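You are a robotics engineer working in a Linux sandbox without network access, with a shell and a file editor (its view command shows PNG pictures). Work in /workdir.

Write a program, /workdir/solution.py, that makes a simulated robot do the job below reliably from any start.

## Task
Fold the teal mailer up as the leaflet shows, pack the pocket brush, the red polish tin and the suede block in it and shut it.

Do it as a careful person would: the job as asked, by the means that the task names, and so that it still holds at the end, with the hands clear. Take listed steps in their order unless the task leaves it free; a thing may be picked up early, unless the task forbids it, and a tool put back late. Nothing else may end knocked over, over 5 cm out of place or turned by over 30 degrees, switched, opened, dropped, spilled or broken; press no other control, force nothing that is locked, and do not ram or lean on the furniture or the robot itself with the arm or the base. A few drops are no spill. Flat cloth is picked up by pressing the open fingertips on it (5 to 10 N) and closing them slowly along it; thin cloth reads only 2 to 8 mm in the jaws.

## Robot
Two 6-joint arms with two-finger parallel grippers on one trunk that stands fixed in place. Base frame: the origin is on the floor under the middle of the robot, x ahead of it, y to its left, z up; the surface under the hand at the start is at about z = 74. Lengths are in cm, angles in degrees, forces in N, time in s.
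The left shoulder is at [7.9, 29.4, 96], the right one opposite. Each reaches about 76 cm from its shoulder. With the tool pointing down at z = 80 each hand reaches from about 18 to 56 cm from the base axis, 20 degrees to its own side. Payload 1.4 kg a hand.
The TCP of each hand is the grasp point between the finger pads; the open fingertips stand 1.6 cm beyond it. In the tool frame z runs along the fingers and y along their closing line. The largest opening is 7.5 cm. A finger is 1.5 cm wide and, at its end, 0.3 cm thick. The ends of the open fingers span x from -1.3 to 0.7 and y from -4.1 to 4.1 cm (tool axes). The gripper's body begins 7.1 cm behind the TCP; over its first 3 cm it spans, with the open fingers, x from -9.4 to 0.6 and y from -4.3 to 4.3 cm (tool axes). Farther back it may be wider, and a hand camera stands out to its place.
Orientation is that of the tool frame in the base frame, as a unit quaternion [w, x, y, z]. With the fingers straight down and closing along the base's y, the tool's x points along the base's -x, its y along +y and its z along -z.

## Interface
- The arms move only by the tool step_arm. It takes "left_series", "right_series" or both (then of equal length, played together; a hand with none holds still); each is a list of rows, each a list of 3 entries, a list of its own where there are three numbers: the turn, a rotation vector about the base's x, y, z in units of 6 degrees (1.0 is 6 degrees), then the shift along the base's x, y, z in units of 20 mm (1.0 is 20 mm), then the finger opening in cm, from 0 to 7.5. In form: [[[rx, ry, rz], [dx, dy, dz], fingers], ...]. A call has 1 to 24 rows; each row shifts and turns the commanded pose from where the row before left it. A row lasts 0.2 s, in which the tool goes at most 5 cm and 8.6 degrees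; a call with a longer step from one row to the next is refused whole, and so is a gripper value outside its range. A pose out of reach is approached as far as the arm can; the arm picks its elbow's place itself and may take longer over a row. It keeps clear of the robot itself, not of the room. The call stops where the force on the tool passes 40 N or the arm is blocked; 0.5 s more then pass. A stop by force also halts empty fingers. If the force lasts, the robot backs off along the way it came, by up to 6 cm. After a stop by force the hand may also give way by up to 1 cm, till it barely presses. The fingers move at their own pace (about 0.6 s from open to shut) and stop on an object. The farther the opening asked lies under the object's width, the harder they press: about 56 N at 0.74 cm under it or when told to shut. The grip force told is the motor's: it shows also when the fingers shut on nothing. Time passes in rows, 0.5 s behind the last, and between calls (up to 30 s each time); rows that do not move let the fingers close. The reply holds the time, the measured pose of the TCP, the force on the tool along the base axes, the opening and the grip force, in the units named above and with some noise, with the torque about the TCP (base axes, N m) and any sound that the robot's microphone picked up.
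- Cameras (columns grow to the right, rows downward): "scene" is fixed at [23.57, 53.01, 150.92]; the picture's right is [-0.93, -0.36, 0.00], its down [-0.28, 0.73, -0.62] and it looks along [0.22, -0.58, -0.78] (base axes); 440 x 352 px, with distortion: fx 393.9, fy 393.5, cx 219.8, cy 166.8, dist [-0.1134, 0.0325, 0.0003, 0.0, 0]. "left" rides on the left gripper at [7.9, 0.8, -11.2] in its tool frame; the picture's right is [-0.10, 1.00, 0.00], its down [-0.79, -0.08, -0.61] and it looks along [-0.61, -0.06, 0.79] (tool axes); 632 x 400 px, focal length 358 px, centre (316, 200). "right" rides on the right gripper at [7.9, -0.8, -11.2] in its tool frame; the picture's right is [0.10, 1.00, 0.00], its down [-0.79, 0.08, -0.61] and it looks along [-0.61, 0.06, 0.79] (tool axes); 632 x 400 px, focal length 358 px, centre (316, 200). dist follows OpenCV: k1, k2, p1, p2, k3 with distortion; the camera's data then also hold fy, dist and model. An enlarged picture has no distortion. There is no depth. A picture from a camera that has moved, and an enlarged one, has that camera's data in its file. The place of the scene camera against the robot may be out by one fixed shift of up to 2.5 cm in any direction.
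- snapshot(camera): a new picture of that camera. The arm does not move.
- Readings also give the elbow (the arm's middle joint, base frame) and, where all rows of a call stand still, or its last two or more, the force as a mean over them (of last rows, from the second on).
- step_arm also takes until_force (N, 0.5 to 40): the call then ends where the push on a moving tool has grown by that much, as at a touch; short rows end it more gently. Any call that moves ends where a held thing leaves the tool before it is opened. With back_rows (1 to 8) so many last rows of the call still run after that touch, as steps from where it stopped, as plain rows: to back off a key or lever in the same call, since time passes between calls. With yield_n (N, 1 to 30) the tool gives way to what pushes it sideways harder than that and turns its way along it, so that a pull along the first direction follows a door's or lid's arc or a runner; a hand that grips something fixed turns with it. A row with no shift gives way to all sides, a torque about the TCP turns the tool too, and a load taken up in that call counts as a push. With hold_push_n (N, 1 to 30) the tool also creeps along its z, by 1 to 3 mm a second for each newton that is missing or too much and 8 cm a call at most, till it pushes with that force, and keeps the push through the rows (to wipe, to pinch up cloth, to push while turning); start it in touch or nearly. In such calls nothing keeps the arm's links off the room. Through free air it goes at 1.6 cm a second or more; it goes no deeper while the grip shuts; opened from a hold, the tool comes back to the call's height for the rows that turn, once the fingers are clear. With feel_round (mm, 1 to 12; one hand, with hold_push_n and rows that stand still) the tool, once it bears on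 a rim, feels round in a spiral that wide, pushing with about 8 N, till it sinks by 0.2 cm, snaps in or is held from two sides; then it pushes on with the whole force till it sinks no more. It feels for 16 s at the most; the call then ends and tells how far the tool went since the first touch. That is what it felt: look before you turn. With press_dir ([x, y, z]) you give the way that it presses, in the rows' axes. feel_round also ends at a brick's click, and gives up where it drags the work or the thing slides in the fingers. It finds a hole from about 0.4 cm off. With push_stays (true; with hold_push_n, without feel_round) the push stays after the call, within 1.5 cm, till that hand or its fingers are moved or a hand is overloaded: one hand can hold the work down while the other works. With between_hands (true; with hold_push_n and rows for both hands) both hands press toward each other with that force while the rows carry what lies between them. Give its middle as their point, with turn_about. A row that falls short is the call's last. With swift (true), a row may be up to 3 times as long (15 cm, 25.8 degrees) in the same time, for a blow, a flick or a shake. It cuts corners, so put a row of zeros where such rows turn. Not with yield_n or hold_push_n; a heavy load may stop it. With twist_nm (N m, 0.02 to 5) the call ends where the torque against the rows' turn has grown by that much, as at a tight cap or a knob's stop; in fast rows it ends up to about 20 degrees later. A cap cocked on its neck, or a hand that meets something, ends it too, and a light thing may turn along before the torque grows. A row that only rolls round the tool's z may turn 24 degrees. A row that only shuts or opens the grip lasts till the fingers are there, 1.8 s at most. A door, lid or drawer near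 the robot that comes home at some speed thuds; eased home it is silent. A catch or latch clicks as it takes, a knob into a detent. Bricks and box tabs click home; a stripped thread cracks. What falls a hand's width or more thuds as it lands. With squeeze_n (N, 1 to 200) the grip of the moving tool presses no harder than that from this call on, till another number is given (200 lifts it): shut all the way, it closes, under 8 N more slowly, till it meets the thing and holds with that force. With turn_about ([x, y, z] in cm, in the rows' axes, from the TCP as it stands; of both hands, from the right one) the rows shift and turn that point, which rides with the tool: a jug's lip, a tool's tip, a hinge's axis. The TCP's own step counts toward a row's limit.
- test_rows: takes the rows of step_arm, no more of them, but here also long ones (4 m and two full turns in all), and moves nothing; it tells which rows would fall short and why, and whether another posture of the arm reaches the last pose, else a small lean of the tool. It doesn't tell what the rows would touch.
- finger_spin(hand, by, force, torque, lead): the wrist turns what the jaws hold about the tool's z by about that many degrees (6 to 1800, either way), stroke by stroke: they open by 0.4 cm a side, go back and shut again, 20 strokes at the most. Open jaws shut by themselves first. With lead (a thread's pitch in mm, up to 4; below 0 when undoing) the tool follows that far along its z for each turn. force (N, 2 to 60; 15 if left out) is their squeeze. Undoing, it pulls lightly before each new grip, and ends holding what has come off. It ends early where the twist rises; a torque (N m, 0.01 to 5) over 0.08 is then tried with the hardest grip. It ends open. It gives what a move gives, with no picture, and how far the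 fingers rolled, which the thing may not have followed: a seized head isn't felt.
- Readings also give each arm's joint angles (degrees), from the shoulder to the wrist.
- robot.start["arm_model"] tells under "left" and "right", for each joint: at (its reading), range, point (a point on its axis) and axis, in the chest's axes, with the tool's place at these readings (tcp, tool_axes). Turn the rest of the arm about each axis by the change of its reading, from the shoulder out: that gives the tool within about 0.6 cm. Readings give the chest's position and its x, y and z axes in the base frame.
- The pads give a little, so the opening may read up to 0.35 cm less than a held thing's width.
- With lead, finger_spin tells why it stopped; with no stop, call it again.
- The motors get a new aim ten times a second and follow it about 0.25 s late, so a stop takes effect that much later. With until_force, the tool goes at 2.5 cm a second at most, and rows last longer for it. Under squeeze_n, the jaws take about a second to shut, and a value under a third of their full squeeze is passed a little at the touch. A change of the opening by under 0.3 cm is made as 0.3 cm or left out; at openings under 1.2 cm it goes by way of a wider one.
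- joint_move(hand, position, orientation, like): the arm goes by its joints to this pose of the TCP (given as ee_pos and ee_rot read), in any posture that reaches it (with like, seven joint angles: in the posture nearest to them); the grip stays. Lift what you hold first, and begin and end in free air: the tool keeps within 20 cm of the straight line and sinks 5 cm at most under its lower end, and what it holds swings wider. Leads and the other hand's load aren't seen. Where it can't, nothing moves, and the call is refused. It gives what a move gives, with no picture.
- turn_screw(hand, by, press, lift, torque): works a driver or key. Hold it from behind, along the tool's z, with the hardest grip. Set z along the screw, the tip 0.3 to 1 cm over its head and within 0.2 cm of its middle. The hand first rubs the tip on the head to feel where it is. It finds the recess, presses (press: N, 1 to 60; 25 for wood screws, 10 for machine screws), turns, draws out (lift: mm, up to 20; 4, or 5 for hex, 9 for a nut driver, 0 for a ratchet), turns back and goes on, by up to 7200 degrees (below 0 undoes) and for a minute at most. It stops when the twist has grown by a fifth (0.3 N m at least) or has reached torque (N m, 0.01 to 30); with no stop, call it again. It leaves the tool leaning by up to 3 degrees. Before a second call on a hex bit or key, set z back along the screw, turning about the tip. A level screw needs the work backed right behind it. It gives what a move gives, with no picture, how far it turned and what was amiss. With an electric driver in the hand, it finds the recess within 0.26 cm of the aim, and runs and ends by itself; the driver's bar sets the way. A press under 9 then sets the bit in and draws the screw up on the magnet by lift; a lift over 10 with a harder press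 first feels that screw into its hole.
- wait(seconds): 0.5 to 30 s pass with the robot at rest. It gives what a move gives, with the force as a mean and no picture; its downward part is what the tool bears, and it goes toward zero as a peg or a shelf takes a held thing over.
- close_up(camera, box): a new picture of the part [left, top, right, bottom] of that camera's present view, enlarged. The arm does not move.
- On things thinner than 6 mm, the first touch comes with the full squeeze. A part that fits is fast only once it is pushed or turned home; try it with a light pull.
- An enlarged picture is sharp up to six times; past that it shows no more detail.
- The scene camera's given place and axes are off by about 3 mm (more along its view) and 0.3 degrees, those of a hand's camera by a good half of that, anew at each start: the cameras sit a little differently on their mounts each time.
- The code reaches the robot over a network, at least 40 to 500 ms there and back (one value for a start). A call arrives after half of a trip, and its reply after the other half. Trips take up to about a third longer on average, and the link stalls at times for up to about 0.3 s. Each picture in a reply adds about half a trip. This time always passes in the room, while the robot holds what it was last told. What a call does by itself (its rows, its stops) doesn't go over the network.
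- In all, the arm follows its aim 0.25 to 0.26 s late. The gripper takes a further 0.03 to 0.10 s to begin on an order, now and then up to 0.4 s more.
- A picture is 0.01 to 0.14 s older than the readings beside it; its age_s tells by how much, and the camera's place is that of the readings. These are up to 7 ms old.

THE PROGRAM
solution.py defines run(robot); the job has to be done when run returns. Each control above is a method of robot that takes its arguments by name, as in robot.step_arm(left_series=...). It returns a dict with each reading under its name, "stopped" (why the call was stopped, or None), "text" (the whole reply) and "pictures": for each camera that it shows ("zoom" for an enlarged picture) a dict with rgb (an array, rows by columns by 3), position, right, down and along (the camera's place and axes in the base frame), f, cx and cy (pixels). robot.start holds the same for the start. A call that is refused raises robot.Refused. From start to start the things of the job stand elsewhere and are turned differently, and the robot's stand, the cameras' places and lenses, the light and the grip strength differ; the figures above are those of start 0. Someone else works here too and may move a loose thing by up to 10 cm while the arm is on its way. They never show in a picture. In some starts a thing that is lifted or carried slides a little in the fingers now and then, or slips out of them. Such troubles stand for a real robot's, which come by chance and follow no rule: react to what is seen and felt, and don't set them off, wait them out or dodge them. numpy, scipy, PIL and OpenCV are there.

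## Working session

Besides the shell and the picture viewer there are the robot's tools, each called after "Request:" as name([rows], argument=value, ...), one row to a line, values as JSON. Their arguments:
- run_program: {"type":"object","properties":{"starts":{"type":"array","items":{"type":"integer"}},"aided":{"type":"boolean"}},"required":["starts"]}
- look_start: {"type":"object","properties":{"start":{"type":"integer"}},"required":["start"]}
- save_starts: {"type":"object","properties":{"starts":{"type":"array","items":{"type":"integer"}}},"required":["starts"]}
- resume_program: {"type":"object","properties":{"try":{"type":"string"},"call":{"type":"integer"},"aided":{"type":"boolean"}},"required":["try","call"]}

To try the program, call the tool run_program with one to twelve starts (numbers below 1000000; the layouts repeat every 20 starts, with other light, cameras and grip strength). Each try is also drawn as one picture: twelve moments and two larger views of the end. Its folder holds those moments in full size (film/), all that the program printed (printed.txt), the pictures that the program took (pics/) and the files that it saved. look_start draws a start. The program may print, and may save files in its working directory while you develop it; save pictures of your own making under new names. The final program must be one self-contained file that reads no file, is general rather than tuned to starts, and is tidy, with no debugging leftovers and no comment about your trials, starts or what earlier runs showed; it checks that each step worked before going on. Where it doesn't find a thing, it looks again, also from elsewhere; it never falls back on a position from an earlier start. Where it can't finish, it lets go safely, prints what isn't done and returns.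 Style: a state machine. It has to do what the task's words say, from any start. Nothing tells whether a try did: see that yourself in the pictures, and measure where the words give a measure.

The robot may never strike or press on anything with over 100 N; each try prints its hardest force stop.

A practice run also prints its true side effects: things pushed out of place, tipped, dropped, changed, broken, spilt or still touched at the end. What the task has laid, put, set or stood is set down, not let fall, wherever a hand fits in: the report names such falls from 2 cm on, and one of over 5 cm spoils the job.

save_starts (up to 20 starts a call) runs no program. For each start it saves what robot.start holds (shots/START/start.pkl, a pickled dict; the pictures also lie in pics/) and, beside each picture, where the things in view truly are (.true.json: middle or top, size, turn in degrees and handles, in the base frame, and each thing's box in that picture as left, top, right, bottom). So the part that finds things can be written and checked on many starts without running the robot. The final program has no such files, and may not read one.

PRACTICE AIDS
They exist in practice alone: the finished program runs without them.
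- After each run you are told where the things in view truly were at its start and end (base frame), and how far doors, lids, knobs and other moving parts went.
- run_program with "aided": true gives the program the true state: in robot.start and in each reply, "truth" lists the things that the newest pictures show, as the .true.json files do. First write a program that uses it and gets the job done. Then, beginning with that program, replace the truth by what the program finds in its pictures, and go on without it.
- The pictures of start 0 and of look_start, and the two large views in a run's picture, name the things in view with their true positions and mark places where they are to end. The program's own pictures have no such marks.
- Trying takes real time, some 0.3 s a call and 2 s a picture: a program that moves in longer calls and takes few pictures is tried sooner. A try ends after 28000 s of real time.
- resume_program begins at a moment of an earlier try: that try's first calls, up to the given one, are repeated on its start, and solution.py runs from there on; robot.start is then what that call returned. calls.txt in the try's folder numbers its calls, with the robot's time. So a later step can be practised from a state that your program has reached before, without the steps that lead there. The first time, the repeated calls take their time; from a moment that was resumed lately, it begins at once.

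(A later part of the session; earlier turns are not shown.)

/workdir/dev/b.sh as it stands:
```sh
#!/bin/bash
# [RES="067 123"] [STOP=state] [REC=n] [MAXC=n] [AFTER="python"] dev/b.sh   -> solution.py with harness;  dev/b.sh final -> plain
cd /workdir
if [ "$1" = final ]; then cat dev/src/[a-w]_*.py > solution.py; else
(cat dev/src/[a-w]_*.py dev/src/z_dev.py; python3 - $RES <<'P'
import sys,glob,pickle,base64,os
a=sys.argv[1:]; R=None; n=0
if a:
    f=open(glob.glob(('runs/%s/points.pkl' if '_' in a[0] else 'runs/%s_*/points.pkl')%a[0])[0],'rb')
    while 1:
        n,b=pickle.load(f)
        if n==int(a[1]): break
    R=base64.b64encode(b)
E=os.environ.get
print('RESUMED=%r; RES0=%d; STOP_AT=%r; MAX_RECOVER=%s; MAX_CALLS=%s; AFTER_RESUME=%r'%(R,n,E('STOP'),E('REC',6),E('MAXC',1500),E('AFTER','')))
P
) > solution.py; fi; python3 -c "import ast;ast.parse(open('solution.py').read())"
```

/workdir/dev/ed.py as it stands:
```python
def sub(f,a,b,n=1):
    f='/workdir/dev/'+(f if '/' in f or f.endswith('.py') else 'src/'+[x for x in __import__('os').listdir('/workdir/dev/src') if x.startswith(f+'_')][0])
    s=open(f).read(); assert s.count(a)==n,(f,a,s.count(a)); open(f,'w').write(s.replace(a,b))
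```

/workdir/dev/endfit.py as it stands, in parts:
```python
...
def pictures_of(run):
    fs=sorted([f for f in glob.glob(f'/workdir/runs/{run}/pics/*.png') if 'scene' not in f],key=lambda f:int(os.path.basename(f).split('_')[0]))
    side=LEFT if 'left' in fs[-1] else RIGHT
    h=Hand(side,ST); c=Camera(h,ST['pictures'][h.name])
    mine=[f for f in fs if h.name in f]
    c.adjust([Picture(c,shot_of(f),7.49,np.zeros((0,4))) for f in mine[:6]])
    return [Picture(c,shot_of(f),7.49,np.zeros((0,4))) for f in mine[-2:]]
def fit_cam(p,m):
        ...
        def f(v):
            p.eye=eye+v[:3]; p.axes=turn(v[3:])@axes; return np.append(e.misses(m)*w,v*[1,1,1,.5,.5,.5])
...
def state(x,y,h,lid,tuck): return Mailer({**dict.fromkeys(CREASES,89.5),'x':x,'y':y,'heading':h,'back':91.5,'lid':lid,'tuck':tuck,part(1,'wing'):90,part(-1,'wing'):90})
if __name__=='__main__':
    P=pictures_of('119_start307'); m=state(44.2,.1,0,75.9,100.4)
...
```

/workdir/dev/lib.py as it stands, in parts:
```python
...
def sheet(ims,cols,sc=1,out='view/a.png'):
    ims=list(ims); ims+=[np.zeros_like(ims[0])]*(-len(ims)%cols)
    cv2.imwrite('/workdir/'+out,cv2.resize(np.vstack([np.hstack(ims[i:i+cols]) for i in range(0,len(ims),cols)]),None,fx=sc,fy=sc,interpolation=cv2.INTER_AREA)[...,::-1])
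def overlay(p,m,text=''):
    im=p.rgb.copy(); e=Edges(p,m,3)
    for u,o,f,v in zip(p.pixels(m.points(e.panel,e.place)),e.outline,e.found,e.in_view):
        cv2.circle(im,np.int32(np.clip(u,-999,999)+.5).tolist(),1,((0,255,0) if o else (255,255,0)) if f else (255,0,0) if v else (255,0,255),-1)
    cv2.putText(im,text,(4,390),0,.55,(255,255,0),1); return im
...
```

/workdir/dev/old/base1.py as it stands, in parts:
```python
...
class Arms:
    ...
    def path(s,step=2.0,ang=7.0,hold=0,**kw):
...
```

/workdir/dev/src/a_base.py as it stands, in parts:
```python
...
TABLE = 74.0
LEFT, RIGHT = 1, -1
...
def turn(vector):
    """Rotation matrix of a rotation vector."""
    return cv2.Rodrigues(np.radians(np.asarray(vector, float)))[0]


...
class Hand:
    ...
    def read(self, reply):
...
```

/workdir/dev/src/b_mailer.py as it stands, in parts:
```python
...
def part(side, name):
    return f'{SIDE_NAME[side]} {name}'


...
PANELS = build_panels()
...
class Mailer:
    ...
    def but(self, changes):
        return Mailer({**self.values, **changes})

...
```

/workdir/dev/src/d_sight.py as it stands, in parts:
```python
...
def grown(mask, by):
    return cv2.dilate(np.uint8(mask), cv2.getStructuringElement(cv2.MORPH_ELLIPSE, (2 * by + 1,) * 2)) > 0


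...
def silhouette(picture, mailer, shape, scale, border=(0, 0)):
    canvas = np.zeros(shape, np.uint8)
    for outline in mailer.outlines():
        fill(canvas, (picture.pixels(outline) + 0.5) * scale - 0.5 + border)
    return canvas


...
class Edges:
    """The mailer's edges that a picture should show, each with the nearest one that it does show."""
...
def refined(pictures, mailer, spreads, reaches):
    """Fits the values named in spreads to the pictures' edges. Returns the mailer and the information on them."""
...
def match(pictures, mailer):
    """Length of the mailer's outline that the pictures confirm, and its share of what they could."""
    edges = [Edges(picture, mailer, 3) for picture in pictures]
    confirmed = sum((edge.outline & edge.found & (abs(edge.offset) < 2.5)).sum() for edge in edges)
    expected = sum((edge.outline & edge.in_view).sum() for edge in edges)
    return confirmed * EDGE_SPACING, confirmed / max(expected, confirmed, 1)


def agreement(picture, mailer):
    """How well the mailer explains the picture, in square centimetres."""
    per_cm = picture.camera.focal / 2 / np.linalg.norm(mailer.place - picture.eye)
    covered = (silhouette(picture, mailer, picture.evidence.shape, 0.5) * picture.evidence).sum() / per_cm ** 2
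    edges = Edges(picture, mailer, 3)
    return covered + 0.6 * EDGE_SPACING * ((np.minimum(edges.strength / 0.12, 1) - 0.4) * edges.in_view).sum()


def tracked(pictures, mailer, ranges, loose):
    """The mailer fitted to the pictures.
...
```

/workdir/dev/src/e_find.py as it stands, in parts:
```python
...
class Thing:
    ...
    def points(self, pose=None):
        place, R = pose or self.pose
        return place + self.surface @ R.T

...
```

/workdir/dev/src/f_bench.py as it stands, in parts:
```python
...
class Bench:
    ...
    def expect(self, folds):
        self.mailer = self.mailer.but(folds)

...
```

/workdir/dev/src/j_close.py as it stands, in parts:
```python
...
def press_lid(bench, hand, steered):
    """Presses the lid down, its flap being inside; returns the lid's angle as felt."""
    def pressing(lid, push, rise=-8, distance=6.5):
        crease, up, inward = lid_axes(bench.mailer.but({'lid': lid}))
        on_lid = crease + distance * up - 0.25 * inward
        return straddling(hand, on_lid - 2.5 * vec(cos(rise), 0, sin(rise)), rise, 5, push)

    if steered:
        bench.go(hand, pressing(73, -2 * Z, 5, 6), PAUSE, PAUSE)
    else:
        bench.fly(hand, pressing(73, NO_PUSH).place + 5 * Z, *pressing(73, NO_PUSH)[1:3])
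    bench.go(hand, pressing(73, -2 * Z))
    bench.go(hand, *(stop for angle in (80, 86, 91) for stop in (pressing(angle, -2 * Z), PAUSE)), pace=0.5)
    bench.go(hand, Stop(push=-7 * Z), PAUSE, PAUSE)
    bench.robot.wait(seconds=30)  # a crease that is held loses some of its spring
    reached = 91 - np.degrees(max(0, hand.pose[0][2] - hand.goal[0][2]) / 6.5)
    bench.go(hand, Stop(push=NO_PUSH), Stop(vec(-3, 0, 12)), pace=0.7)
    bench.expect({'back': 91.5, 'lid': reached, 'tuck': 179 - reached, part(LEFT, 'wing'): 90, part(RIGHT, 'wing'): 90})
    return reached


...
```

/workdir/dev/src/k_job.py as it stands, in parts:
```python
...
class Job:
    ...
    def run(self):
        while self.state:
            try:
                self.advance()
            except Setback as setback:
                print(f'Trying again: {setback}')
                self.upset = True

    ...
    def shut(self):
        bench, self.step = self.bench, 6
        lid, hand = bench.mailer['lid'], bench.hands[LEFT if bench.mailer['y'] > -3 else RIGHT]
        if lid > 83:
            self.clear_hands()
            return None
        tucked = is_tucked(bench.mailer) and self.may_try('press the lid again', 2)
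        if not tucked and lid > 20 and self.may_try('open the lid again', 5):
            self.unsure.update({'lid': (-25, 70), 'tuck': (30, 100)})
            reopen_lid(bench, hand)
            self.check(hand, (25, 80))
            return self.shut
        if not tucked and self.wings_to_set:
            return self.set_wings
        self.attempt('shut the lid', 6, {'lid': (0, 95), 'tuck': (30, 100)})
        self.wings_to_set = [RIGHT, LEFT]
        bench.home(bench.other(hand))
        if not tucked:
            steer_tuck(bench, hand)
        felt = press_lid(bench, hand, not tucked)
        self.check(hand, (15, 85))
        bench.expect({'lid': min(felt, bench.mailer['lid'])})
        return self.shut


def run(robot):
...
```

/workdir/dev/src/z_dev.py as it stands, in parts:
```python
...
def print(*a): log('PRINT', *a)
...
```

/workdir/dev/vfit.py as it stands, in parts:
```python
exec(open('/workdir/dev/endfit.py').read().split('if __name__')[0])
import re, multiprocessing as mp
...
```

View /workdir/view/a.png

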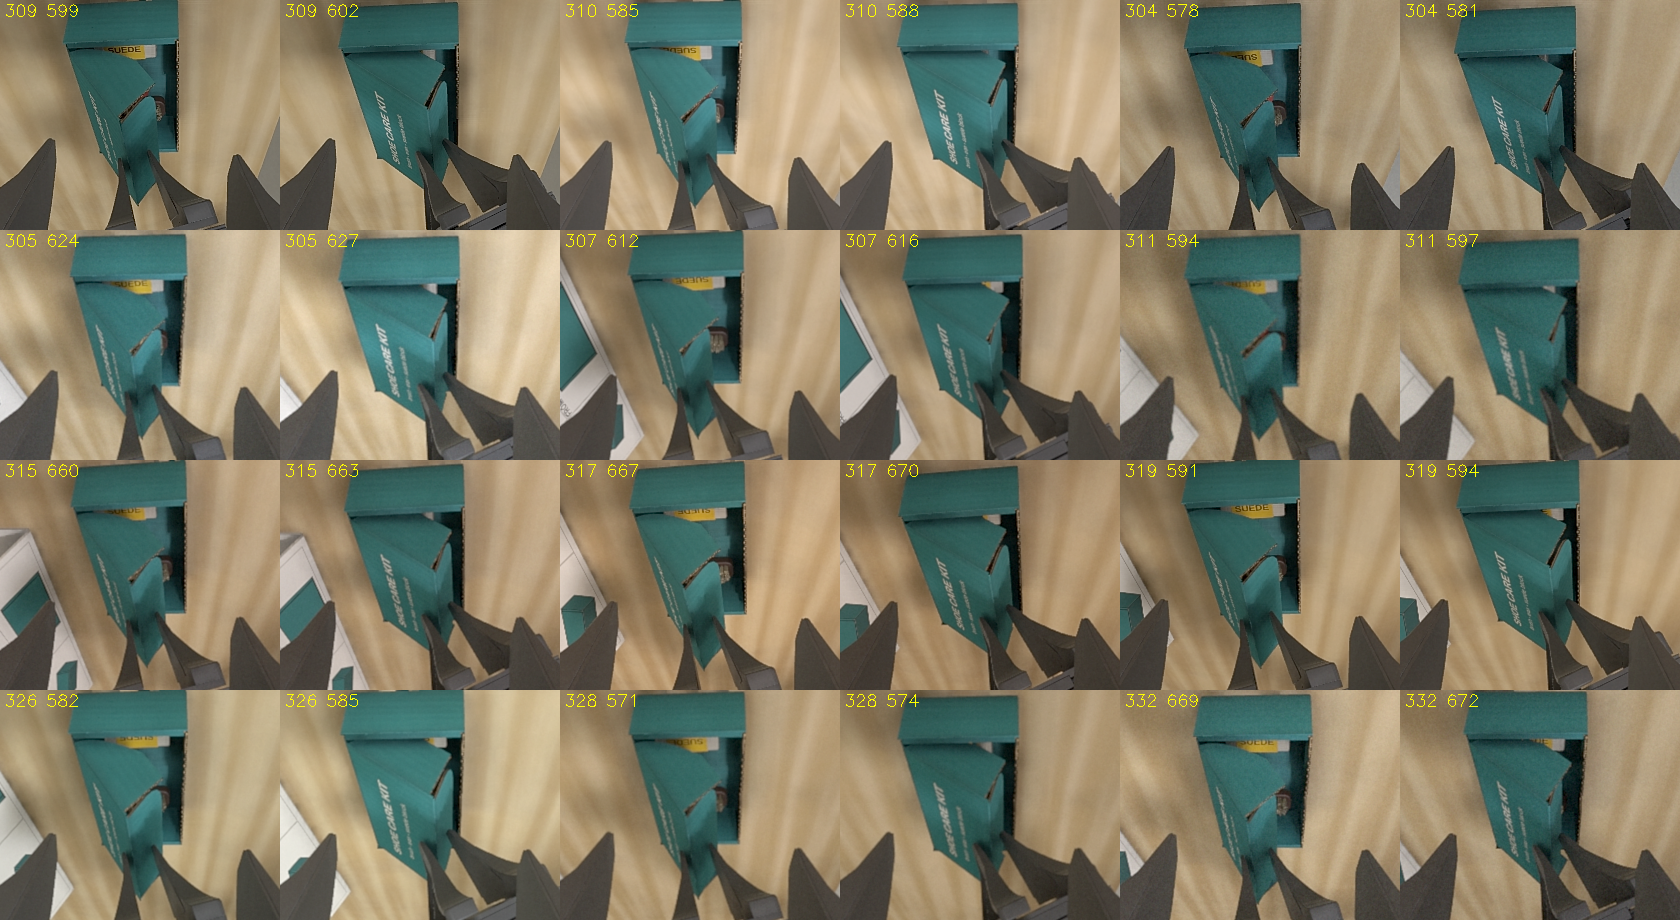

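```bash
cd /workdir && cat > dev/endfit2.py <<'P'
exec(open('/workdir/dev/endfit.py').read().split('if __name__')[0])
import multiprocessing as mp
def one(run):
    rng=np.random.default_rng(1); P=pictures_of(run); m=state(44.2,.1,0,*((75.9,100.4) if '307' in run else (91.4,88)))
    for p in P: fit_cam(p,m)
    out=[run+' %.2f'%match(P,m)[1]]; base=[(p.eye,p.axes) for p in P]
    for k in range(4 if '307' in run else 1):
        for p,(e,a) in zip(P,base): p.eye=e+rng.normal(0,.1,3); p.axes=turn(rng.normal(0,.15,3))@a
        fits=[tracked(P,state(44.4,0,1,l,177-l),{},['lid','tuck']) for l in (70,77,84,91)]
        out.append(' | '.join('L%.0f T%.0f %.0f %.2f a%.1f'%(f['lid'],f['tuck'],*match(P,f),sum(agreement(p,f) for p in P)) for f in fits))
    return '\n   '.join(out)
runs=[os.path.basename(d) for d in sorted(glob.glob('runs/119_*')+glob.glob('runs/106_*')+glob.glob('runs/107_*')) if not d.endswith(('209','250'))]
with mp.Pool(8) as p:
    for r in p.imap(one,runs): print(r.replace('\n   ','  ',1))
P
time OMP_NUM_THREADS=1 python3 dev/endfit2.py
```

```text
106_start106 0.88  L74 T107 97 0.86 a393.7 | L78 T100 100 0.90 a402.1 | L84 T93 106 0.96 a415.1 | L90 T85 106 0.88 a425.5
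106_start107 0.87  L74 T107 98 0.85 a403.6 | L76 T100 102 0.89 a411.6 | L84 T93 108 0.94 a423.6 | L90 T84 110 0.89 a437.6
106_start108 0.89  L77 T107 102 0.91 a422.6 | L78 T100 102 0.92 a426.6 | L83 T93 106 0.95 a435.3 | L91 T84 108 0.89 a453.7
106_start110 0.90  L73 T107 98 0.85 a384.8 | L75 T100 101 0.88 a388.8 | L89 T93 114 0.92 a418.8 | L90 T84 113 0.91 a417.5
106_start111 0.89  L75 T107 98 0.88 a390.4 | L78 T100 100 0.93 a398.3 | L84 T93 108 0.97 a409.3 | L90 T85 106 0.89 a419.1
106_start112 0.86  L76 T107 106 0.88 a417.5 | L80 T100 106 0.90 a424.4 | L83 T93 108 0.94 a431.0 | L91 T84 112 0.88 a447.7
106_start115 0.88  L75 T107 96 0.87 a394.7 | L76 T100 100 0.89 a400.9 | L84 T93 104 0.95 a412.4 | L91 T84 106 0.89 a425.2
106_start117 0.89  L75 T107 101 0.87 a390.9 | L76 T100 100 0.89 a394.3 | L84 T93 106 0.97 a407.5 | L90 T84 108 0.90 a419.0
106_start119 0.90  L75 T107 99 0.89 a386.8 | L77 T100 100 0.90 a391.7 | L84 T93 107 0.96 a405.2 | L90 T84 110 0.91 a420.1
106_start124 0.92  L75 T107 94 0.88 a391.6 | L77 T100 98 0.90 a398.9 | L84 T93 103 0.95 a408.6 | L91 T84 108 0.93 a426.1
106_start125 0.89  L77 T107 102 0.90 a408.4 | L78 T100 102 0.90 a410.9 | L84 T93 106 0.94 a418.3 | L91 T84 108 0.88 a434.1
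106_start138 0.90  L76 T107 102 0.89 a402.5 | L77 T100 102 0.89 a407.4 | L84 T93 106 0.95 a415.7 | L91 T84 110 0.92 a433.6
107_start200 0.91  L71 T107 104 0.87 a406.8 | L83 T100 110 0.97 a424.3 | L84 T93 114 0.98 a425.5 | L91 T84 112 0.91 a437.6
107_start201 0.87  L76 T107 100 0.89 a411.4 | L77 T100 100 0.89 a414.9 | L84 T93 104 0.94 a424.8 | L91 T84 105 0.88 a441.9
107_start202 0.89  L71 T107 92 0.86 a402.5 | L81 T100 104 0.93 a420.7 | L83 T93 108 0.95 a424.8 | L91 T84 110 0.90 a443.6
107_start203 0.90  L72 T107 96 0.86 a393.3 | L78 T100 101 0.92 a399.5 | L84 T93 106 0.97 a412.4 | L90 T84 108 0.90 a426.4
107_start213 0.85  L74 T107 90 0.83 a376.0 | L76 T100 90 0.84 a380.0 | L84 T93 99 0.92 a395.2 | L90 T84 100 0.85 a404.8
107_start214 0.88  L75 T107 98 0.86 a402.3 | L77 T100 99 0.89 a407.0 | L84 T93 106 0.94 a419.6 | L91 T84 106 0.87 a435.3
107_start216 0.89  L73 T107 98 0.88 a394.8 | L78 T100 102 0.93 a401.3 | L84 T93 108 0.97 a413.9 | L90 T84 108 0.89 a428.2
107_start232 0.88  L74 T107 94 0.86 a400.7 | L76 T100 96 0.89 a404.4 | L84 T93 105 0.95 a419.8 | L90 T84 108 0.91 a435.8
107_start245 0.90  L73 T107 94 0.85 a393.5 | L78 T100 98 0.89 a401.1 | L84 T93 104 0.95 a413.9 | L90 T84 105 0.88 a426.0
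107_start258 0.89  L72 T107 94 0.84 a408.9 | L76 T100 98 0.89 a412.9 | L84 T93 106 0.96 a427.3 | L91 T84 108 0.91 a444.0
119_start304 0.90  L75 T107 93 0.89 a388.9 | L77 T100 95 0.91 a395.0 | L84 T93 102 0.99 a407.7 | L90 T84 105 0.92 a418.5
119_start305 0.92  L77 T107 102 0.91 a403.7 | L77 T100 105 0.91 a410.1 | L84 T93 110 0.97 a419.8 | L91 T84 114 0.93 a439.2
119_start307 0.97  L76 T107 109 0.95 a420.7 | L76 T100 108 0.96 a423.3 | L76 T93 108 0.95 a419.2 | L89 T85 103 0.85 a422.7
   L75 T107 110 0.95 a418.3 | L75 T100 109 0.95 a420.8 | L76 T93 109 0.95 a417.4 | L89 T85 103 0.85 a413.8
   L75 T107 76 0.66 a389.1 | L78 T100 66 0.65 a388.5 | L78 T93 67 0.65 a381.0 | L96 T86 70 0.66 a387.9
   L76 T107 109 0.94 a421.2 | L76 T100 107 0.94 a424.0 | L76 T93 107 0.93 a418.0 | L88 T86 118 0.89 a424.7
119_start309 0.91  L72 T106 93 0.85 a401.4 | L78 T100 98 0.90 a405.7 | L84 T93 104 0.96 a418.8 | L91 T84 108 0.92 a438.1
119_start310 0.89  L77 T107 105 0.91 a393.4 | L79 T100 104 0.90 a397.3 | L84 T93 109 0.95 a403.7 | L90 T84 112 0.90 a419.0
119_start311 0.89  L75 T107 96 0.87 a396.9 | L78 T100 98 0.91 a402.1 | L84 T93 104 0.95 a415.0 | L91 T84 106 0.90 a431.6
119_start315 0.88  L72 T107 92 0.86 a410.8 | L77 T100 96 0.90 a415.4 | L84 T93 103 0.96 a427.4 | L91 T84 105 0.91 a447.2
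119_start317 0.86  L73 T107 90 0.86 a373.2 | L77 T100 94 0.90 a380.1 | L89 T93 102 0.88 a396.5 | L90 T85 101 0.87 a401.2
119_start319 0.88  L71 T108 86 0.85 a412.4 | L78 T100 91 0.90 a419.3 | L84 T93 97 0.96 a432.4 | L91 T84 98 0.89 a450.8
119_start326 0.88  L75 T107 94 0.86 a384.8 | L77 T100 97 0.89 a389.5 | L84 T93 104 0.95 a402.4 | L91 T84 104 0.88 a417.1
119_start328 0.88  L77 T107 98 0.89 a393.2 | L78 T100 98 0.90 a400.4 | L84 T93 104 0.95 a411.6 | L90 T84 106 0.89 a426.9
119_start332 0.91  L77 T107 104 0.92 a404.0 | L78 T100 104 0.93 a406.4 | L84 T93 108 0.97 a417.1 | L91 T84 110 0.92 a432.1
real	0m8.788s
user	0m16.411s
sys	0m0.452s
```

```bash
cd /workdir && sed -n '/    def views/,/    def look/p' dev/src/f_bench.py; cat > dev/endfit3.py <<'P'
exec(open('/workdir/dev/endfit.py').read().split('if __name__')[0])
import multiprocessing as mp
def cov(p,m):
    per=p.camera.focal/2/np.linalg.norm(m.place-p.eye); e=p.evidence
    return (silhouette(p,m,e.shape,.5)*e).sum()/per**2
def outl(P,m):
    # teal outside the silhouette and backdrop inside, near the box
    r=0
    for p in P:
        s=silhouette(p,m,p.teal.shape,1)>0; per=p.camera.focal/np.linalg.norm(m.place-p.eye)
        r+=((p.teal&grown(s,25)&~grown(s,2)).sum()+(p.backdrop&~grown(~s,2)).sum())/per**2
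    return r
def one(run):
    rng=np.random.default_rng(1); P=pictures_of(run); m=state(44.2,.1,0,*((75.9,100.4) if '307' in run else (91.4,88)))
    for p in P: fit_cam(p,m)
    out=[run]; base=[(p.eye,p.axes) for p in P]
    for k in range(6 if '307' in run else 1):
        for p,(e,a) in zip(P,base): p.eye=e+rng.normal(0,.07,3); p.axes=turn(rng.normal(0,.1,3))@a
        fits=[refined(P,state(44.4,0,1,l,177-l),{'x':1,'y':1,'heading':3},(20,12,7,4,3))[0] for l in (70,76,82,87,91)]
        out.append(' | '.join('%.0f/%.2f a%.0f o%.1f'%(*match(P,f),sum(agreement(p,f) for p in P),outl(P,f)) for f in fits))
    if run.endswith('309'): sheet([overlay(p,f) for f in (fits[1],fits[4]) for p in P],2)
    return '\n   '.join(out)
runs=[os.path.basename(d) for d in sorted(glob.glob('runs/119_*')+glob.glob('runs/107_*')) if not d.endswith(('209','250'))]
with mp.Pool(8) as p:
    for r in p.imap(one,runs): print(r.replace('\n   ','  ',1))
P
time OMP_NUM_THREADS=1 python3 dev/endfit3.py
```

```text
    def views(self, hand, target, distance, bearings, leans=(15, 25, 5, 35)):
        """Pictures of the target, one from each bearing (0 is the robot's side, 90 the hand's own) that can be had."""
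        for angle in bearings:
            out = level(180 - hand.side * angle)
            poses = (self.viewpoint(hand, target, slanted(out, lean, out), distance + more)
                     for more in (0, 5) for lean in leans)
            pose = next(filter(None, poses), None)
            if pose:
                self.travel(hand, *pose, OPEN)
                yield self.picture(hand)

    def look(self, hand, ranges=None, bearings=(50,)):
107_start200  104/0.84 a406 o24.1 | 116/0.90 a420 o21.0 | 124/0.98 a429 o18.7 | 112/0.96 a429 o18.6 | 113/0.92 a439 o18.6
107_start201  92/0.82 a407 o23.5 | 100/0.88 a414 o20.0 | 102/0.92 a423 o17.2 | 102/0.92 a428 o17.1 | 105/0.88 a444 o17.2
107_start202  92/0.84 a403 o24.1 | 106/0.91 a413 o21.3 | 107/0.94 a424 o18.5 | 107/0.94 a430 o18.3 | 109/0.89 a443 o18.3
107_start203  95/0.84 a390 o29.2 | 100/0.90 a398 o25.0 | 107/0.96 a412 o22.5 | 106/0.95 a418 o22.3 | 108/0.90 a427 o22.4
107_start213  88/0.81 a372 o32.1 | 91/0.84 a380 o27.8 | 98/0.90 a393 o25.3 | 98/0.89 a399 o25.0 | 98/0.85 a406 o25.1
107_start214  94/0.85 a400 o26.0 | 98/0.88 a405 o22.2 | 105/0.93 a418 o19.6 | 105/0.93 a426 o19.5 | 106/0.88 a436 o19.7
107_start216  97/0.87 a395 o28.1 | 100/0.90 a399 o24.0 | 108/0.95 a413 o21.7 | 106/0.94 a419 o21.5 | 108/0.90 a427 o21.5
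107_start232  94/0.83 a398 o26.2 | 97/0.89 a404 o22.1 | 104/0.93 a417 o19.8 | 104/0.93 a425 o19.6 | 106/0.89 a436 o19.7
107_start245  92/0.83 a390 o27.8 | 96/0.88 a398 o23.2 | 103/0.94 a412 o20.6 | 104/0.94 a416 o20.5 | 104/0.89 a425 o20.5
107_start258  94/0.84 a410 o23.5 | 98/0.89 a412 o19.5 | 106/0.95 a425 o17.0 | 107/0.95 a428 o17.0 | 108/0.90 a444 o17.0
119_start304  90/0.84 a384 o28.8 | 94/0.89 a393 o24.6 | 101/0.97 a405 o22.1 | 101/0.97 a415 o22.0 | 103/0.91 a420 o22.0
119_start305  88/0.84 a397 o23.4 | 100/0.89 a405 o20.3 | 108/0.95 a419 o17.6 | 110/0.97 a423 o17.5 | 112/0.92 a439 o17.5
119_start307  98/0.87 a405 o19.5 | 108/0.95 a423 o17.1 | 102/0.90 a410 o18.3 | 102/0.90 a413 o18.9 | 103/0.85 a419 o19.0
   100/0.87 a405 o19.6 | 108/0.96 a422 o17.0 | 100/0.89 a406 o18.5 | 102/0.91 a411 o19.3 | 102/0.85 a418 o19.3
   88/0.76 a392 o23.7 | 92/0.80 a411 o19.5 | 86/0.77 a402 o20.5 | 87/0.77 a401 o21.4 | 92/0.77 a408 o20.3
   94/0.83 a403 o20.0 | 108/0.95 a423 o17.1 | 102/0.91 a410 o18.2 | 104/0.92 a414 o18.7 | 104/0.87 a421 o18.7
   97/0.85 a410 o19.2 | 108/0.96 a424 o17.3 | 100/0.88 a407 o19.0 | 100/0.89 a410 o19.5 | 100/0.82 a416 o19.7
   98/0.86 a396 o20.9 | 108/0.95 a417 o17.5 | 102/0.89 a404 o18.2 | 103/0.90 a408 o18.8 | 104/0.86 a413 o18.8
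119_start309  92/0.83 a398 o25.7 | 95/0.87 a404 o21.3 | 104/0.94 a417 o18.8 | 106/0.95 a422 o18.6 | 108/0.91 a437 o18.7
119_start310  92/0.83 a380 o28.1 | 102/0.90 a390 o25.3 | 107/0.94 a402 o22.3 | 108/0.94 a409 o22.1 | 110/0.90 a418 o22.2
119_start311  92/0.83 a395 o24.7 | 96/0.87 a399 o20.6 | 102/0.94 a413 o18.1 | 103/0.94 a419 o18.0 | 104/0.90 a431 o18.0
119_start315  90/0.84 a409 o22.0 | 94/0.87 a413 o18.1 | 102/0.94 a426 o15.6 | 102/0.94 a429 o15.7 | 104/0.90 a445 o15.7
119_start317  90/0.82 a371 o32.4 | 92/0.87 a378 o27.9 | 99/0.93 a389 o25.6 | 98/0.93 a397 o25.4 | 100/0.87 a402 o25.4
119_start319  85/0.82 a413 o20.0 | 89/0.88 a416 o15.9 | 96/0.94 a429 o13.6 | 96/0.93 a432 o13.5 | 97/0.87 a450 o13.5
119_start326  94/0.85 a382 o30.4 | 96/0.89 a389 o25.9 | 102/0.94 a401 o23.4 | 103/0.93 a408 o23.3 | 104/0.89 a418 o23.3
119_start328  84/0.80 a386 o25.9 | 98/0.88 a396 o22.1 | 104/0.93 a410 o19.5 | 102/0.92 a416 o19.3 | 105/0.89 a427 o19.3
119_start332  90/0.85 a392 o27.0 | 104/0.92 a405 o23.8 | 106/0.96 a415 o21.2 | 108/0.95 a424 o20.9 | 108/0.91 a432 o21.0
real	0m7.968s
user	0m14.335s
sys	0m0.391s
```

View /workdir/view/a.png

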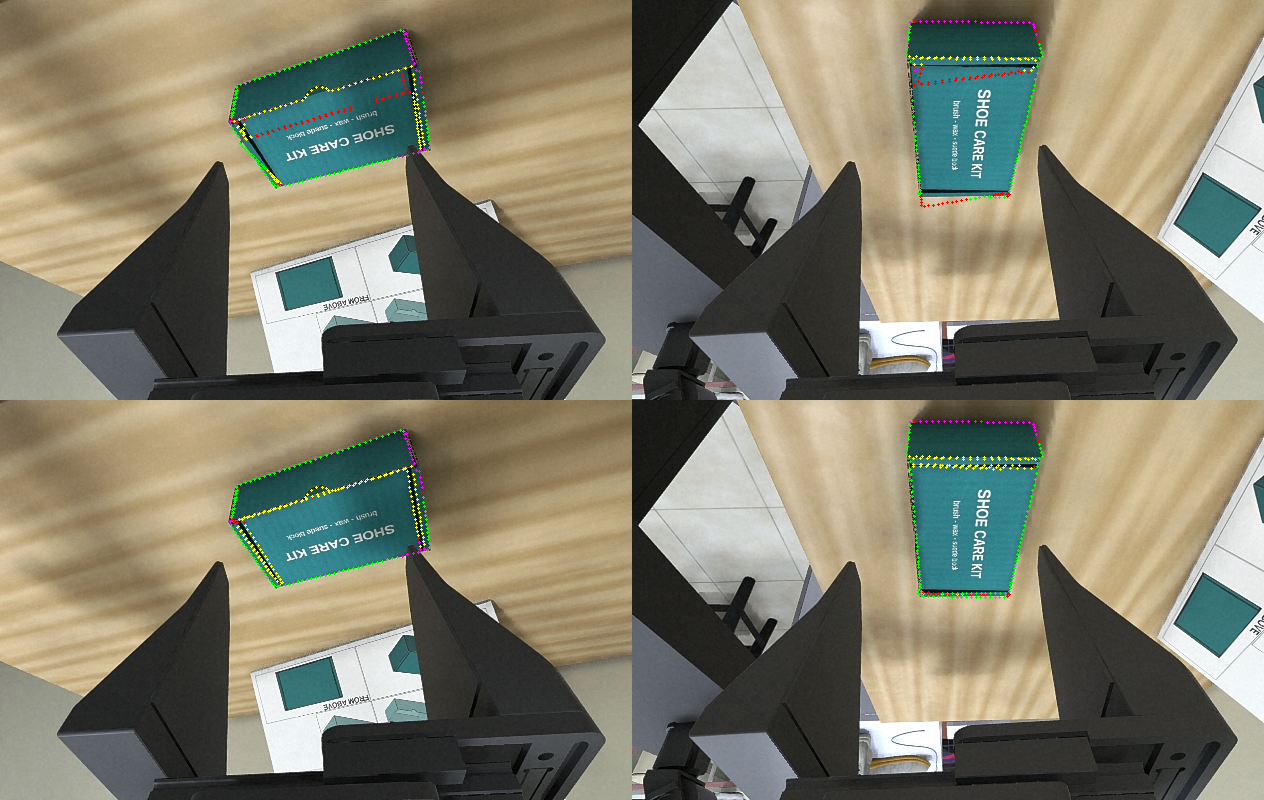

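```bash
cd /workdir && cat > dev/endfit4.py <<'P'
exec(open('/workdir/dev/endfit.py').read().split('if __name__')[0])
import multiprocessing as mp
LIDP=list(PANELS).index('lid')
def raised(p,m):
    e=Edges(p,m,3); k=(e.panel==LIDP)&e.in_view&(m.points(e.panel,e.place)[:,2]>TABLE+5.9)
    return (k&e.found&(abs(e.offset)<2.5)).sum(), k.sum()
def one(run):
    rng=np.random.default_rng(1); P=pictures_of(run); m=state(44.2,.1,0,*((75.9,100.4) if '307' in run else (91.4,88)))
    for p in P: fit_cam(p,m)
    out=[run]; base=[(p.eye,p.axes) for p in P]
    for k in range(6 if '307' in run else 1):
        for p,(e,a) in zip(P,base): p.eye=e+rng.normal(0,.07,3); p.axes=turn(rng.normal(0,.1,3))@a
        f=tracked(P,state(44.4,0,1,91,88),{},['lid','tuck'])
        s=[]
        for p in P:
            g=refined([p],f,{'x':.5,'y':.5,'heading':1.5},(7,4,3))[0]
            r=[(a/(b+5),l,a,b) for l in np.arange(64,85,1.5) for a,b in [raised(p,g.but({'lid':l,'tuck':177-l}))]]
            s.append('%.2f L%.0f %d/%d'%max(r))
        out.append(' | '.join(s))
    return '\n   '.join(out)
runs=[os.path.basename(d) for d in sorted(glob.glob('runs/119_*')+glob.glob('runs/107_*')+glob.glob('runs/106_*')) if not d.endswith(('209','250'))]
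with mp.Pool(8) as p:
    for r in p.imap(one,runs): print(r.replace('\n   ','  ',1))
P
time OMP_NUM_THREADS=1 python3 dev/endfit4.py; grep -l "press_lid" runs/*/trace.txt | wc -l; grep -h -A3 "press_lid" runs/0[89]*/trace.txt runs/10*/trace.txt runs/11*/trace.txt | grep -c .
```

```text
106_start106  0.44 L72 27/56 | 0.76 L84 35/41
106_start107  0.48 L68 31/59 | 0.76 L84 34/40
106_start108  0.54 L68 31/52 | 0.76 L84 35/41
106_start110  0.44 L70 27/57 | 0.74 L84 34/41
106_start111  0.44 L72 27/56 | 0.76 L84 34/40
106_start112  0.54 L70 33/56 | 0.76 L84 34/40
106_start115  0.47 L72 29/57 | 0.76 L84 34/40
106_start117  0.45 L73 25/50 | 0.76 L84 34/40
106_start119  0.44 L72 26/54 | 0.76 L84 34/40
106_start124  0.45 L72 28/57 | 0.74 L84 34/41
106_start125  0.53 L68 31/54 | 0.76 L84 35/41
106_start138  0.54 L68 34/58 | 0.76 L84 35/41
107_start200  0.45 L74 25/51 | 0.76 L84 35/41
107_start201  0.51 L68 31/56 | 0.76 L84 35/41
107_start202  0.52 L70 32/56 | 0.76 L84 35/41
107_start203  0.46 L70 29/58 | 0.76 L84 35/41
107_start213  0.44 L67 27/57 | 0.76 L84 34/40
107_start214  0.49 L68 31/58 | 0.76 L84 35/41
107_start216  0.48 L68 31/59 | 0.76 L84 34/40
107_start232  0.49 L68 30/56 | 0.76 L84 34/40
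107_start245  0.45 L68 26/53 | 0.76 L84 34/40
107_start258  0.54 L64 20/32 | 0.74 L84 34/41
119_start304  0.42 L68 26/57 | 0.76 L84 35/41
119_start305  0.48 L70 29/55 | 0.76 L84 35/41
119_start307  0.46 L76 28/56 | 0.92 L76 56/56
   0.46 L76 28/56 | 0.92 L76 56/56
   0.48 L76 29/56 | 0.92 L78 54/54
   0.46 L78 27/54 | 0.92 L76 56/56
   0.48 L76 29/56 | 0.92 L76 56/56
   0.47 L78 28/54 | 0.89 L79 50/51
119_start309  0.50 L70 32/59 | 0.76 L84 34/40
119_start310  0.44 L64 14/27 | 0.76 L84 35/41
119_start311  0.50 L70 31/57 | 0.74 L84 34/41
119_start315  0.53 L70 33/57 | 0.76 L84 35/41
119_start317  0.41 L76 25/56 | 0.76 L84 34/40
119_start319  0.53 L68 33/57 | 0.76 L84 34/40
119_start326  0.46 L70 29/58 | 0.74 L84 34/41
119_start328  0.49 L70 30/56 | 0.74 L84 34/41
119_start332  0.51 L68 29/52 | 0.76 L84 34/40
25
338
real	0m7.857s
user	0m14.874s
sys	0m0.287s
```

```bash
cd /workdir && cat > dev/endfit5.py <<'P'
exec(open('/workdir/dev/endfit.py').read().split('if __name__')[0])
import multiprocessing as mp
def one(run):
    rng=np.random.default_rng(1); P=pictures_of(run); m=state(44.2,.1,0,*((75.9,100.4) if '307' in run else (91.4,88)))
    for p in P: fit_cam(p,m)
    out=[run]; base=[(p.eye,p.axes) for p in P]
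    for k in range(10 if '307' in run else 2):
        for p,(e,a) in zip(P,base): p.eye=e+rng.normal(0,.07,3); p.axes=turn(rng.normal(0,.12,3))@a
        s=[]
        for l in (72,77,81):
            f=tracked(P,state(44.4,0,1,l,177-l),{'lid':(0,95),'tuck':(30,110)},['lid','tuck',part(1,'wing'),part(-1,'wing')])
            s.append('%.0f/%.0f'%(f['lid'],f['tuck']))
        out.append(' '.join(s))
    return ' | '.join(out)
runs=[os.path.basename(d) for d in sorted(glob.glob('runs/119_*')+glob.glob('runs/107_*')+glob.glob('runs/106_*')) if not d.endswith(('209','250'))]
with mp.Pool(8) as p:
    for r in p.imap(one,runs): print(r)
P
time OMP_NUM_THREADS=1 python3 dev/endfit5.py
```

```text
106_start106 | 90/84 90/84 90/84 | 90/84 90/84 90/84
106_start107 | 91/84 91/84 91/84 | 91/84 91/84 91/84
106_start108 | 91/84 91/84 91/84 | 91/84 91/84 91/84
106_start110 | 90/110 90/110 90/110 | 90/110 90/110 90/110
106_start111 | 90/84 90/84 90/84 | 90/85 90/85 90/85
106_start112 | 91/84 91/84 91/84 | 91/84 91/84 91/84
106_start115 | 91/84 91/84 91/84 | 91/84 91/84 91/84
106_start117 | 90/90 90/84 90/84 | 90/84 90/84 90/84
106_start119 | 90/84 90/84 90/84 | 91/84 91/84 91/84
106_start124 | 91/84 91/84 91/84 | 91/84 91/84 91/84
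106_start125 | 91/84 91/84 91/84 | 91/84 91/84 91/84
106_start138 | 91/84 91/84 91/84 | 91/84 91/84 91/84
107_start200 | 91/95 91/84 91/95 | 91/95 91/95 91/96
107_start201 | 91/84 91/84 91/84 | 91/84 91/84 91/84
107_start202 | 91/84 91/84 91/84 | 91/84 91/84 91/84
107_start203 | 91/84 91/84 91/84 | 91/84 91/84 91/84
107_start213 | 90/110 90/110 90/84 | 90/110 90/110 90/110
107_start214 | 91/84 91/84 91/84 | 91/84 91/84 91/84
107_start216 | 90/84 90/84 90/84 | 90/84 90/84 90/84
107_start232 | 90/110 90/110 90/110 | 90/110 90/110 90/110
107_start245 | 91/84 91/84 91/84 | 91/84 91/84 91/84
107_start258 | 91/84 91/84 91/84 | 91/84 91/84 91/84
119_start304 | 90/84 90/84 90/84 | 90/84 90/84 90/84
119_start305 | 91/84 91/84 91/84 | 91/84 91/84 91/84
119_start307 | 76/99 76/99 76/99 | 75/100 75/99 75/100 | 76/99 76/99 76/99 | 76/104 76/99 76/99 | 75/104 75/99 75/104 | 77/99 77/99 77/99 | 75/99 75/99 75/99 | 75/100 75/100 75/100 | 75/100 75/99 75/100 | 76/99 76/99 76/99
119_start309 | 91/84 91/84 91/84 | 91/84 91/84 91/84
119_start310 | 90/84 90/84 90/84 | 90/84 90/84 90/84
119_start311 | 91/84 91/84 91/84 | 91/84 91/84 91/84
119_start315 | 91/84 91/84 91/84 | 91/84 91/84 91/84
119_start317 | 90/110 90/110 90/110 | 90/110 90/110 90/110
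119_start319 | 91/84 91/84 91/84 | 91/84 91/84 91/84
119_start326 | 91/84 91/84 91/84 | 91/84 91/84 91/84
119_start328 | 91/84 91/84 91/84 | 91/84 91/84 91/84
119_start332 | 91/84 91/84 91/84 | 91/84 91/84 91/84
real	0m56.246s
user	1m44.686s
sys	0m0.452s
```

```bash
cd /workdir && python3 - <<'P'
exec(open('/workdir/dev/ed.py').read())
sub('j', """    bench.expect({'back': 91.5, 'lid': reached, 'tuck': 179 - reached, part(LEFT, 'wing'): 90, part(RIGHT, 'wing'): 90})
""", """    # The walls' edges pass for those of a shut lid, so the next look has to start from one that has sprung up.
    bench.expect({'back': 91.5, 'lid': 76, 'tuck': 101, part(LEFT, 'wing'): 90, part(RIGHT, 'wing'): 90})
""")
sub('k', "6, {'lid': (0, 95), 'tuck': (30, 100)})", "6, {'lid': (0, 95), 'tuck': (30, 110)})")
P
sed -n 60,140p dev/src/z_dev.py | cut -c1-260; STOP=loosen_creases REC=25 dev/b.sh
```

```text
def loads(b): return _U(io.BytesIO(zlib.decompress(b))).load()
def hook(owner, name):
    def deco(f):
        orig = owner[name] if isinstance(owner, dict) else getattr(owner, name)
        def g(*a, **k): return f(orig, *a, **k)
        g.__name__ = name; g.__qualname__ = name
        if isinstance(owner, dict): _ORIG[name] = orig; owner[name] = g
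        else: setattr(owner, name, g)
    return deco
def caller():
    f = sys._getframe(2)
    while f.f_code.co_name in ('g', '_', 'move', 'go', 'play', 'fly', 'travel', 'sweep', 'home', 'views', 'release', 'back_off', 'look', 'check'): last = f.f_code.co_name; f = f.f_back
    return f'{f.f_code.co_name}:{f.f_lineno - f.f_code.co_firstlineno}' + ('' if last in ('go', 'move', 'g') else '/' + last)
@hook(Body, 'play')
def _(orig, self, ways, **kw):
    try: return orig(self, ways, **kw)
    finally:
        m = _JOB[0].bench.mailer; M = m.axes if m else np.eye(3)
        trace(caller() + ''.join(' |%s e%s F%s g%.1f' % (h.name[0], tidy((h.pose[0] - h.goal[0]) @ M), tidy(np.round(h.felt @ M)), h.gap) for h in ways) + ' | ' + _SPY[0].changes())
@hook(Bench, 'picture')
def _(orig, self, hand):
    p = orig(self, hand); p.n = _K[0]; _K[0] += 1; return p
_K = [0]
@hook(Body, 'anchor')
def _(orig, self, h):
    q, (p, R) = h.q, h.reading; orig(self, h); log(' anchor', h.name, h.adrift, tidy(h.reading[0] - p), tidy(turn_between(R, h.reading[1])))
def light(ps): return [(p.n, p.camera, p.q, p.gap, p.other_arm) for p in ps]
_SEEN = open('seen.pkl', 'wb')
def record(*a): pickle.dump(dumps(a), _SEEN); _SEEN.flush()
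@hook(Bench, 'follow')
def _(orig, self, pictures, ranges):
    before = self.mailer; t0 = time.process_time(); ok = orig(self, pictures, ranges); t = _SPY[0].mailer(); m = self.mailer
    record('follow', _SPY[0].n, light(pictures), before.values, ranges, self.locked, m.values, t)
    o = ' '.join('%s=%.0f' % (short(k), m[k]) + ('(%.0f)' % t[k] if t and k in t else '') for k in CREASES if k in ranges or t and k in t and abs(t[k] - m[k]) > 4)
    d = ' d' + tidy([m['x'] - t['x'], m['y'] - t['y'], wrapped(m['heading'] - t['heading'])]) if t else ''
    log(' saw' if ok else ' MISS', caller(), tidy([m['x'], m['y'], m['heading']]) + d, o, 'm%.0f/%.2f' % match(pictures, m), '%.1fs' % (time.process_time() - t0)); return ok
def things_line(bench):
    o = []
    for t in bench.things:
        u = next((v for n, v in _SPY[0].T.items() if n.split()[-1] == t.name.split()[-1]), None)
        if not t.pose: o.append(t.name.split()[-1] + '?'); continue
        p = np.r_[t.pose[0][:2], bearing(t.pose[1][:, 0])]
        o.append(t.name.split()[-1] + tidy(p) + ('*' if t in bench.packed else '') + ('d' + tidy([*(p[:2] - u['centre'][:2]), 0 if t.round else (p[2] - u['yaw']) % 180 - 90]) if u else ''))
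    return ' '.join(o)
for _n in ('locate', 'inspect_box', 'calibrate_on_blank'):
    @hook(_G, _n)
    def _(orig, bench, *a, _n=_n):
        try: return orig(bench, *a)
        finally: log(' ' + _n, things_line(bench), *([tidy(h.errors[:6]) for h in bench.hands.values()] if _n[0] == 'c' else []))
@hook(_G, 'pick_up')
def _(orig, bench, thing, g, *a):
    log(' pick', thing.name, g.hand.name, 'cost %.1f lean %.0f out %.0f open %.1f' % (g.cost, g.lean, bearing(g.R[:, 0]), g.opening)); return orig(bench, thing, g, *a)
def run(robot):
    spy = _SPY[0] = Spy(robot); job = _JOB[0] = loads(base64.b64decode(RESUMED)) if RESUMED else Job(spy); points = open('points.pkl', 'wb')
    if RESUMED: exec(AFTER_RESUME, _G, {'job': job, 'bench': job.bench})
    try:
        while job.state:
            try:
                pickle.dump((spy.n, dumps(job)), points); points.flush(); log('STATE', job.state.__name__, 't=%.0f' % spy.time, 'upset' * job.upset)
                if job.state.__name__ == STOP_AT or spy.n > MAX_CALLS: return
                job.advance()
            except Setback as setback:
                log('SETBACK', setback, [f.name for f in traceback.extract_tb(sys.exc_info()[2]) if f.name not in ('g', '_')][1:]); job.upset = True
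                if job.tries['recover'] >= MAX_RECOVER: return
        log('DONE', 't=%.0f' % spy.time, spy.mailer() and {short(k): round(v) for k, v in spy.mailer().items()})
    except GiveUp as reason:
        log('GIVEUP', reason); job.clear_hands()
    except Exception:
        log('CRASH', traceback.format_exc()[-900:])
```

Request:
run_program(starts=[307], aided=true)

```text
start 307: the program ran to its end; ended at 218 s after 141 calls; force stops 0; side effects: none; picture: runs/120_start307/film.png
truly, at the start (base frame, cm): teal mailer middle [32.3, 11.1, 74.1], turned -73.0 degrees; pocket brush middle [59.0, 40.8, 75.0], turned -9.0 degrees; teal mailer inside top [32.7, 11.2, 74.2], turned -73.0 degrees; red polish tin middle [42.6, -21.5, 74.9], turned -23.0 degrees; suede block middle [41.9, -13.3, 74.9], turned -69.0 degrees; teal mailer left back ear middle [36.4, 22.7, 74.1], turned to 0.0 degrees (shut 90.0, open 0.0); teal mailer right front ear middle [28.2, -0.5, 74.1], turned to -0.0 degrees (shut 90.0, open 0.0); teal mailer left outer wall middle [29.2, 21.4, 74.1], turned to -0.0 degrees (shut 90.0, open 0.0); teal mailer left wall top middle [28.4, 24.1, 74.1], turned to -0.0 degrees (shut 90.0, open 0.0); teal mailer left inner wall middle [27.6, 26.7, 74.1], turned to -0.0 degrees (shut 90.0, open 0.0); teal mailer right wall top middle [36.2, -1.8, 74.1], turned to -0.0 degrees (shut 90.0, open 0.0); teal mailer right inner wall middle [37.0, -4.5, 74.1], turned to -0.0 degrees (shut 90.0, open 0.0); teal mailer back wall middle [39.5, 13.3, 74.1], turned to -0.0 degrees (shut 90.0, open 0.0); teal mailer right outer wall middle [35.4, 0.9, 74.1], turned to -0.0 degrees (shut 90.0, open 0.0); teal mailer left lid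 wing middle [44.0, 24.2, 74.1], turned to 0.0 degrees (shut 90.0, open 0.0); teal mailer left front ear middle [22.5, 18.5, 74.1], turned to -0.0 degrees (shut 90.0, open 0.0)
truly, at the end (base frame, cm): teal mailer middle [36.1, -2.7, 74.1], turned 1.0 degrees; pocket brush middle [59.0, 40.8, 75.0], turned -9.0 degrees; teal mailer inside top [36.1, -2.3, 74.2], turned 1.0 degrees; red polish tin middle [60.2, -30.6, 74.9], turned 56.0 degrees; suede block middle [41.8, -36.7, 74.9], turned -90.0 degrees; teal mailer left outer wall middle [25.4, -2.9, 74.1], turned to 0.0 degrees (shut 90.0, open 0.0); teal mailer left front ear middle [26.3, -10.1, 74.1], turned to 0.0 degrees (shut 90.0, open 0.0); teal mailer left wall top middle [22.6, -2.9, 74.1], turned to 0.0 degrees (shut 90.0, open 0.0); teal mailer left inner wall middle [19.8, -3.0, 74.1], turned to 0.0 degrees (shut 90.0, open 0.0); teal mailer front wall middle [36.2, -10.1, 74.1], turned to -0.0 degrees (shut 90.0, open 0.0); teal mailer left back ear middle [26.0, 4.4, 74.1], turned to 0.2 degrees (shut 90.0, open 0.0); teal mailer back wall middle [36.0, 4.8, 74.1], turned to -0.0 degrees (shut 90.0, open 0.0); teal mailer tuck flap middle [35.7, 19.1, 74.1], turned to 0.1 degrees (shut 90.0, open 0.0); teal mailer left lid wing middle [26.7, 12.1, 74.1], turned to 0.1 degrees (shut 90.0, open 0.0); teal mailer right front ear middle [46.2, -9.8, 74.1], turned to 0.0 degrees (shut 90.0, open 0.0); teal mailer lid middle [35.8, 12.1, 74.1], turned to 0.0 degrees (shut 90.0, open 0.0)
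truly, parts that move: teal mailer left back ear turns from 90 (shut) to 0 (open) degrees: 0 at the start, 0 to 0.2 on the way, 0.2 at the end; teal mailer right front ear turns from 90 (shut) to 0 (open) degrees: -0 at the start, -0 to 0.1 on the way, 0 at the end; teal mailer left outer wall turns from 90 (shut) to 0 (open) degrees: -0 at the start, -0 to -0 on the way, 0 at the end; teal mailer left wall top turns from 90 (shut) to 0 (open) degrees: -0 at the start, -0 to -0 on the way, 0 at the end; teal mailer left inner wall turns from 90 (shut) to 0 (open) degrees: -0 at the start, -0 to -0 on the way, 0 at the end; teal mailer right wall top turns from 90 (shut) to 0 (open) degrees: -0 at the start, -0 to 0.3 on the way, 0.3 at the end; teal mailer right inner wall turns from 90 (shut) to 0 (open) degrees: -0 at the start, -0 to -0 on the way, 0 at the end; teal mailer back wall turns from 90 (shut) to 0 (open) degrees: -0 at the start, -0.1 to -0 on the way, -0 at the end
```

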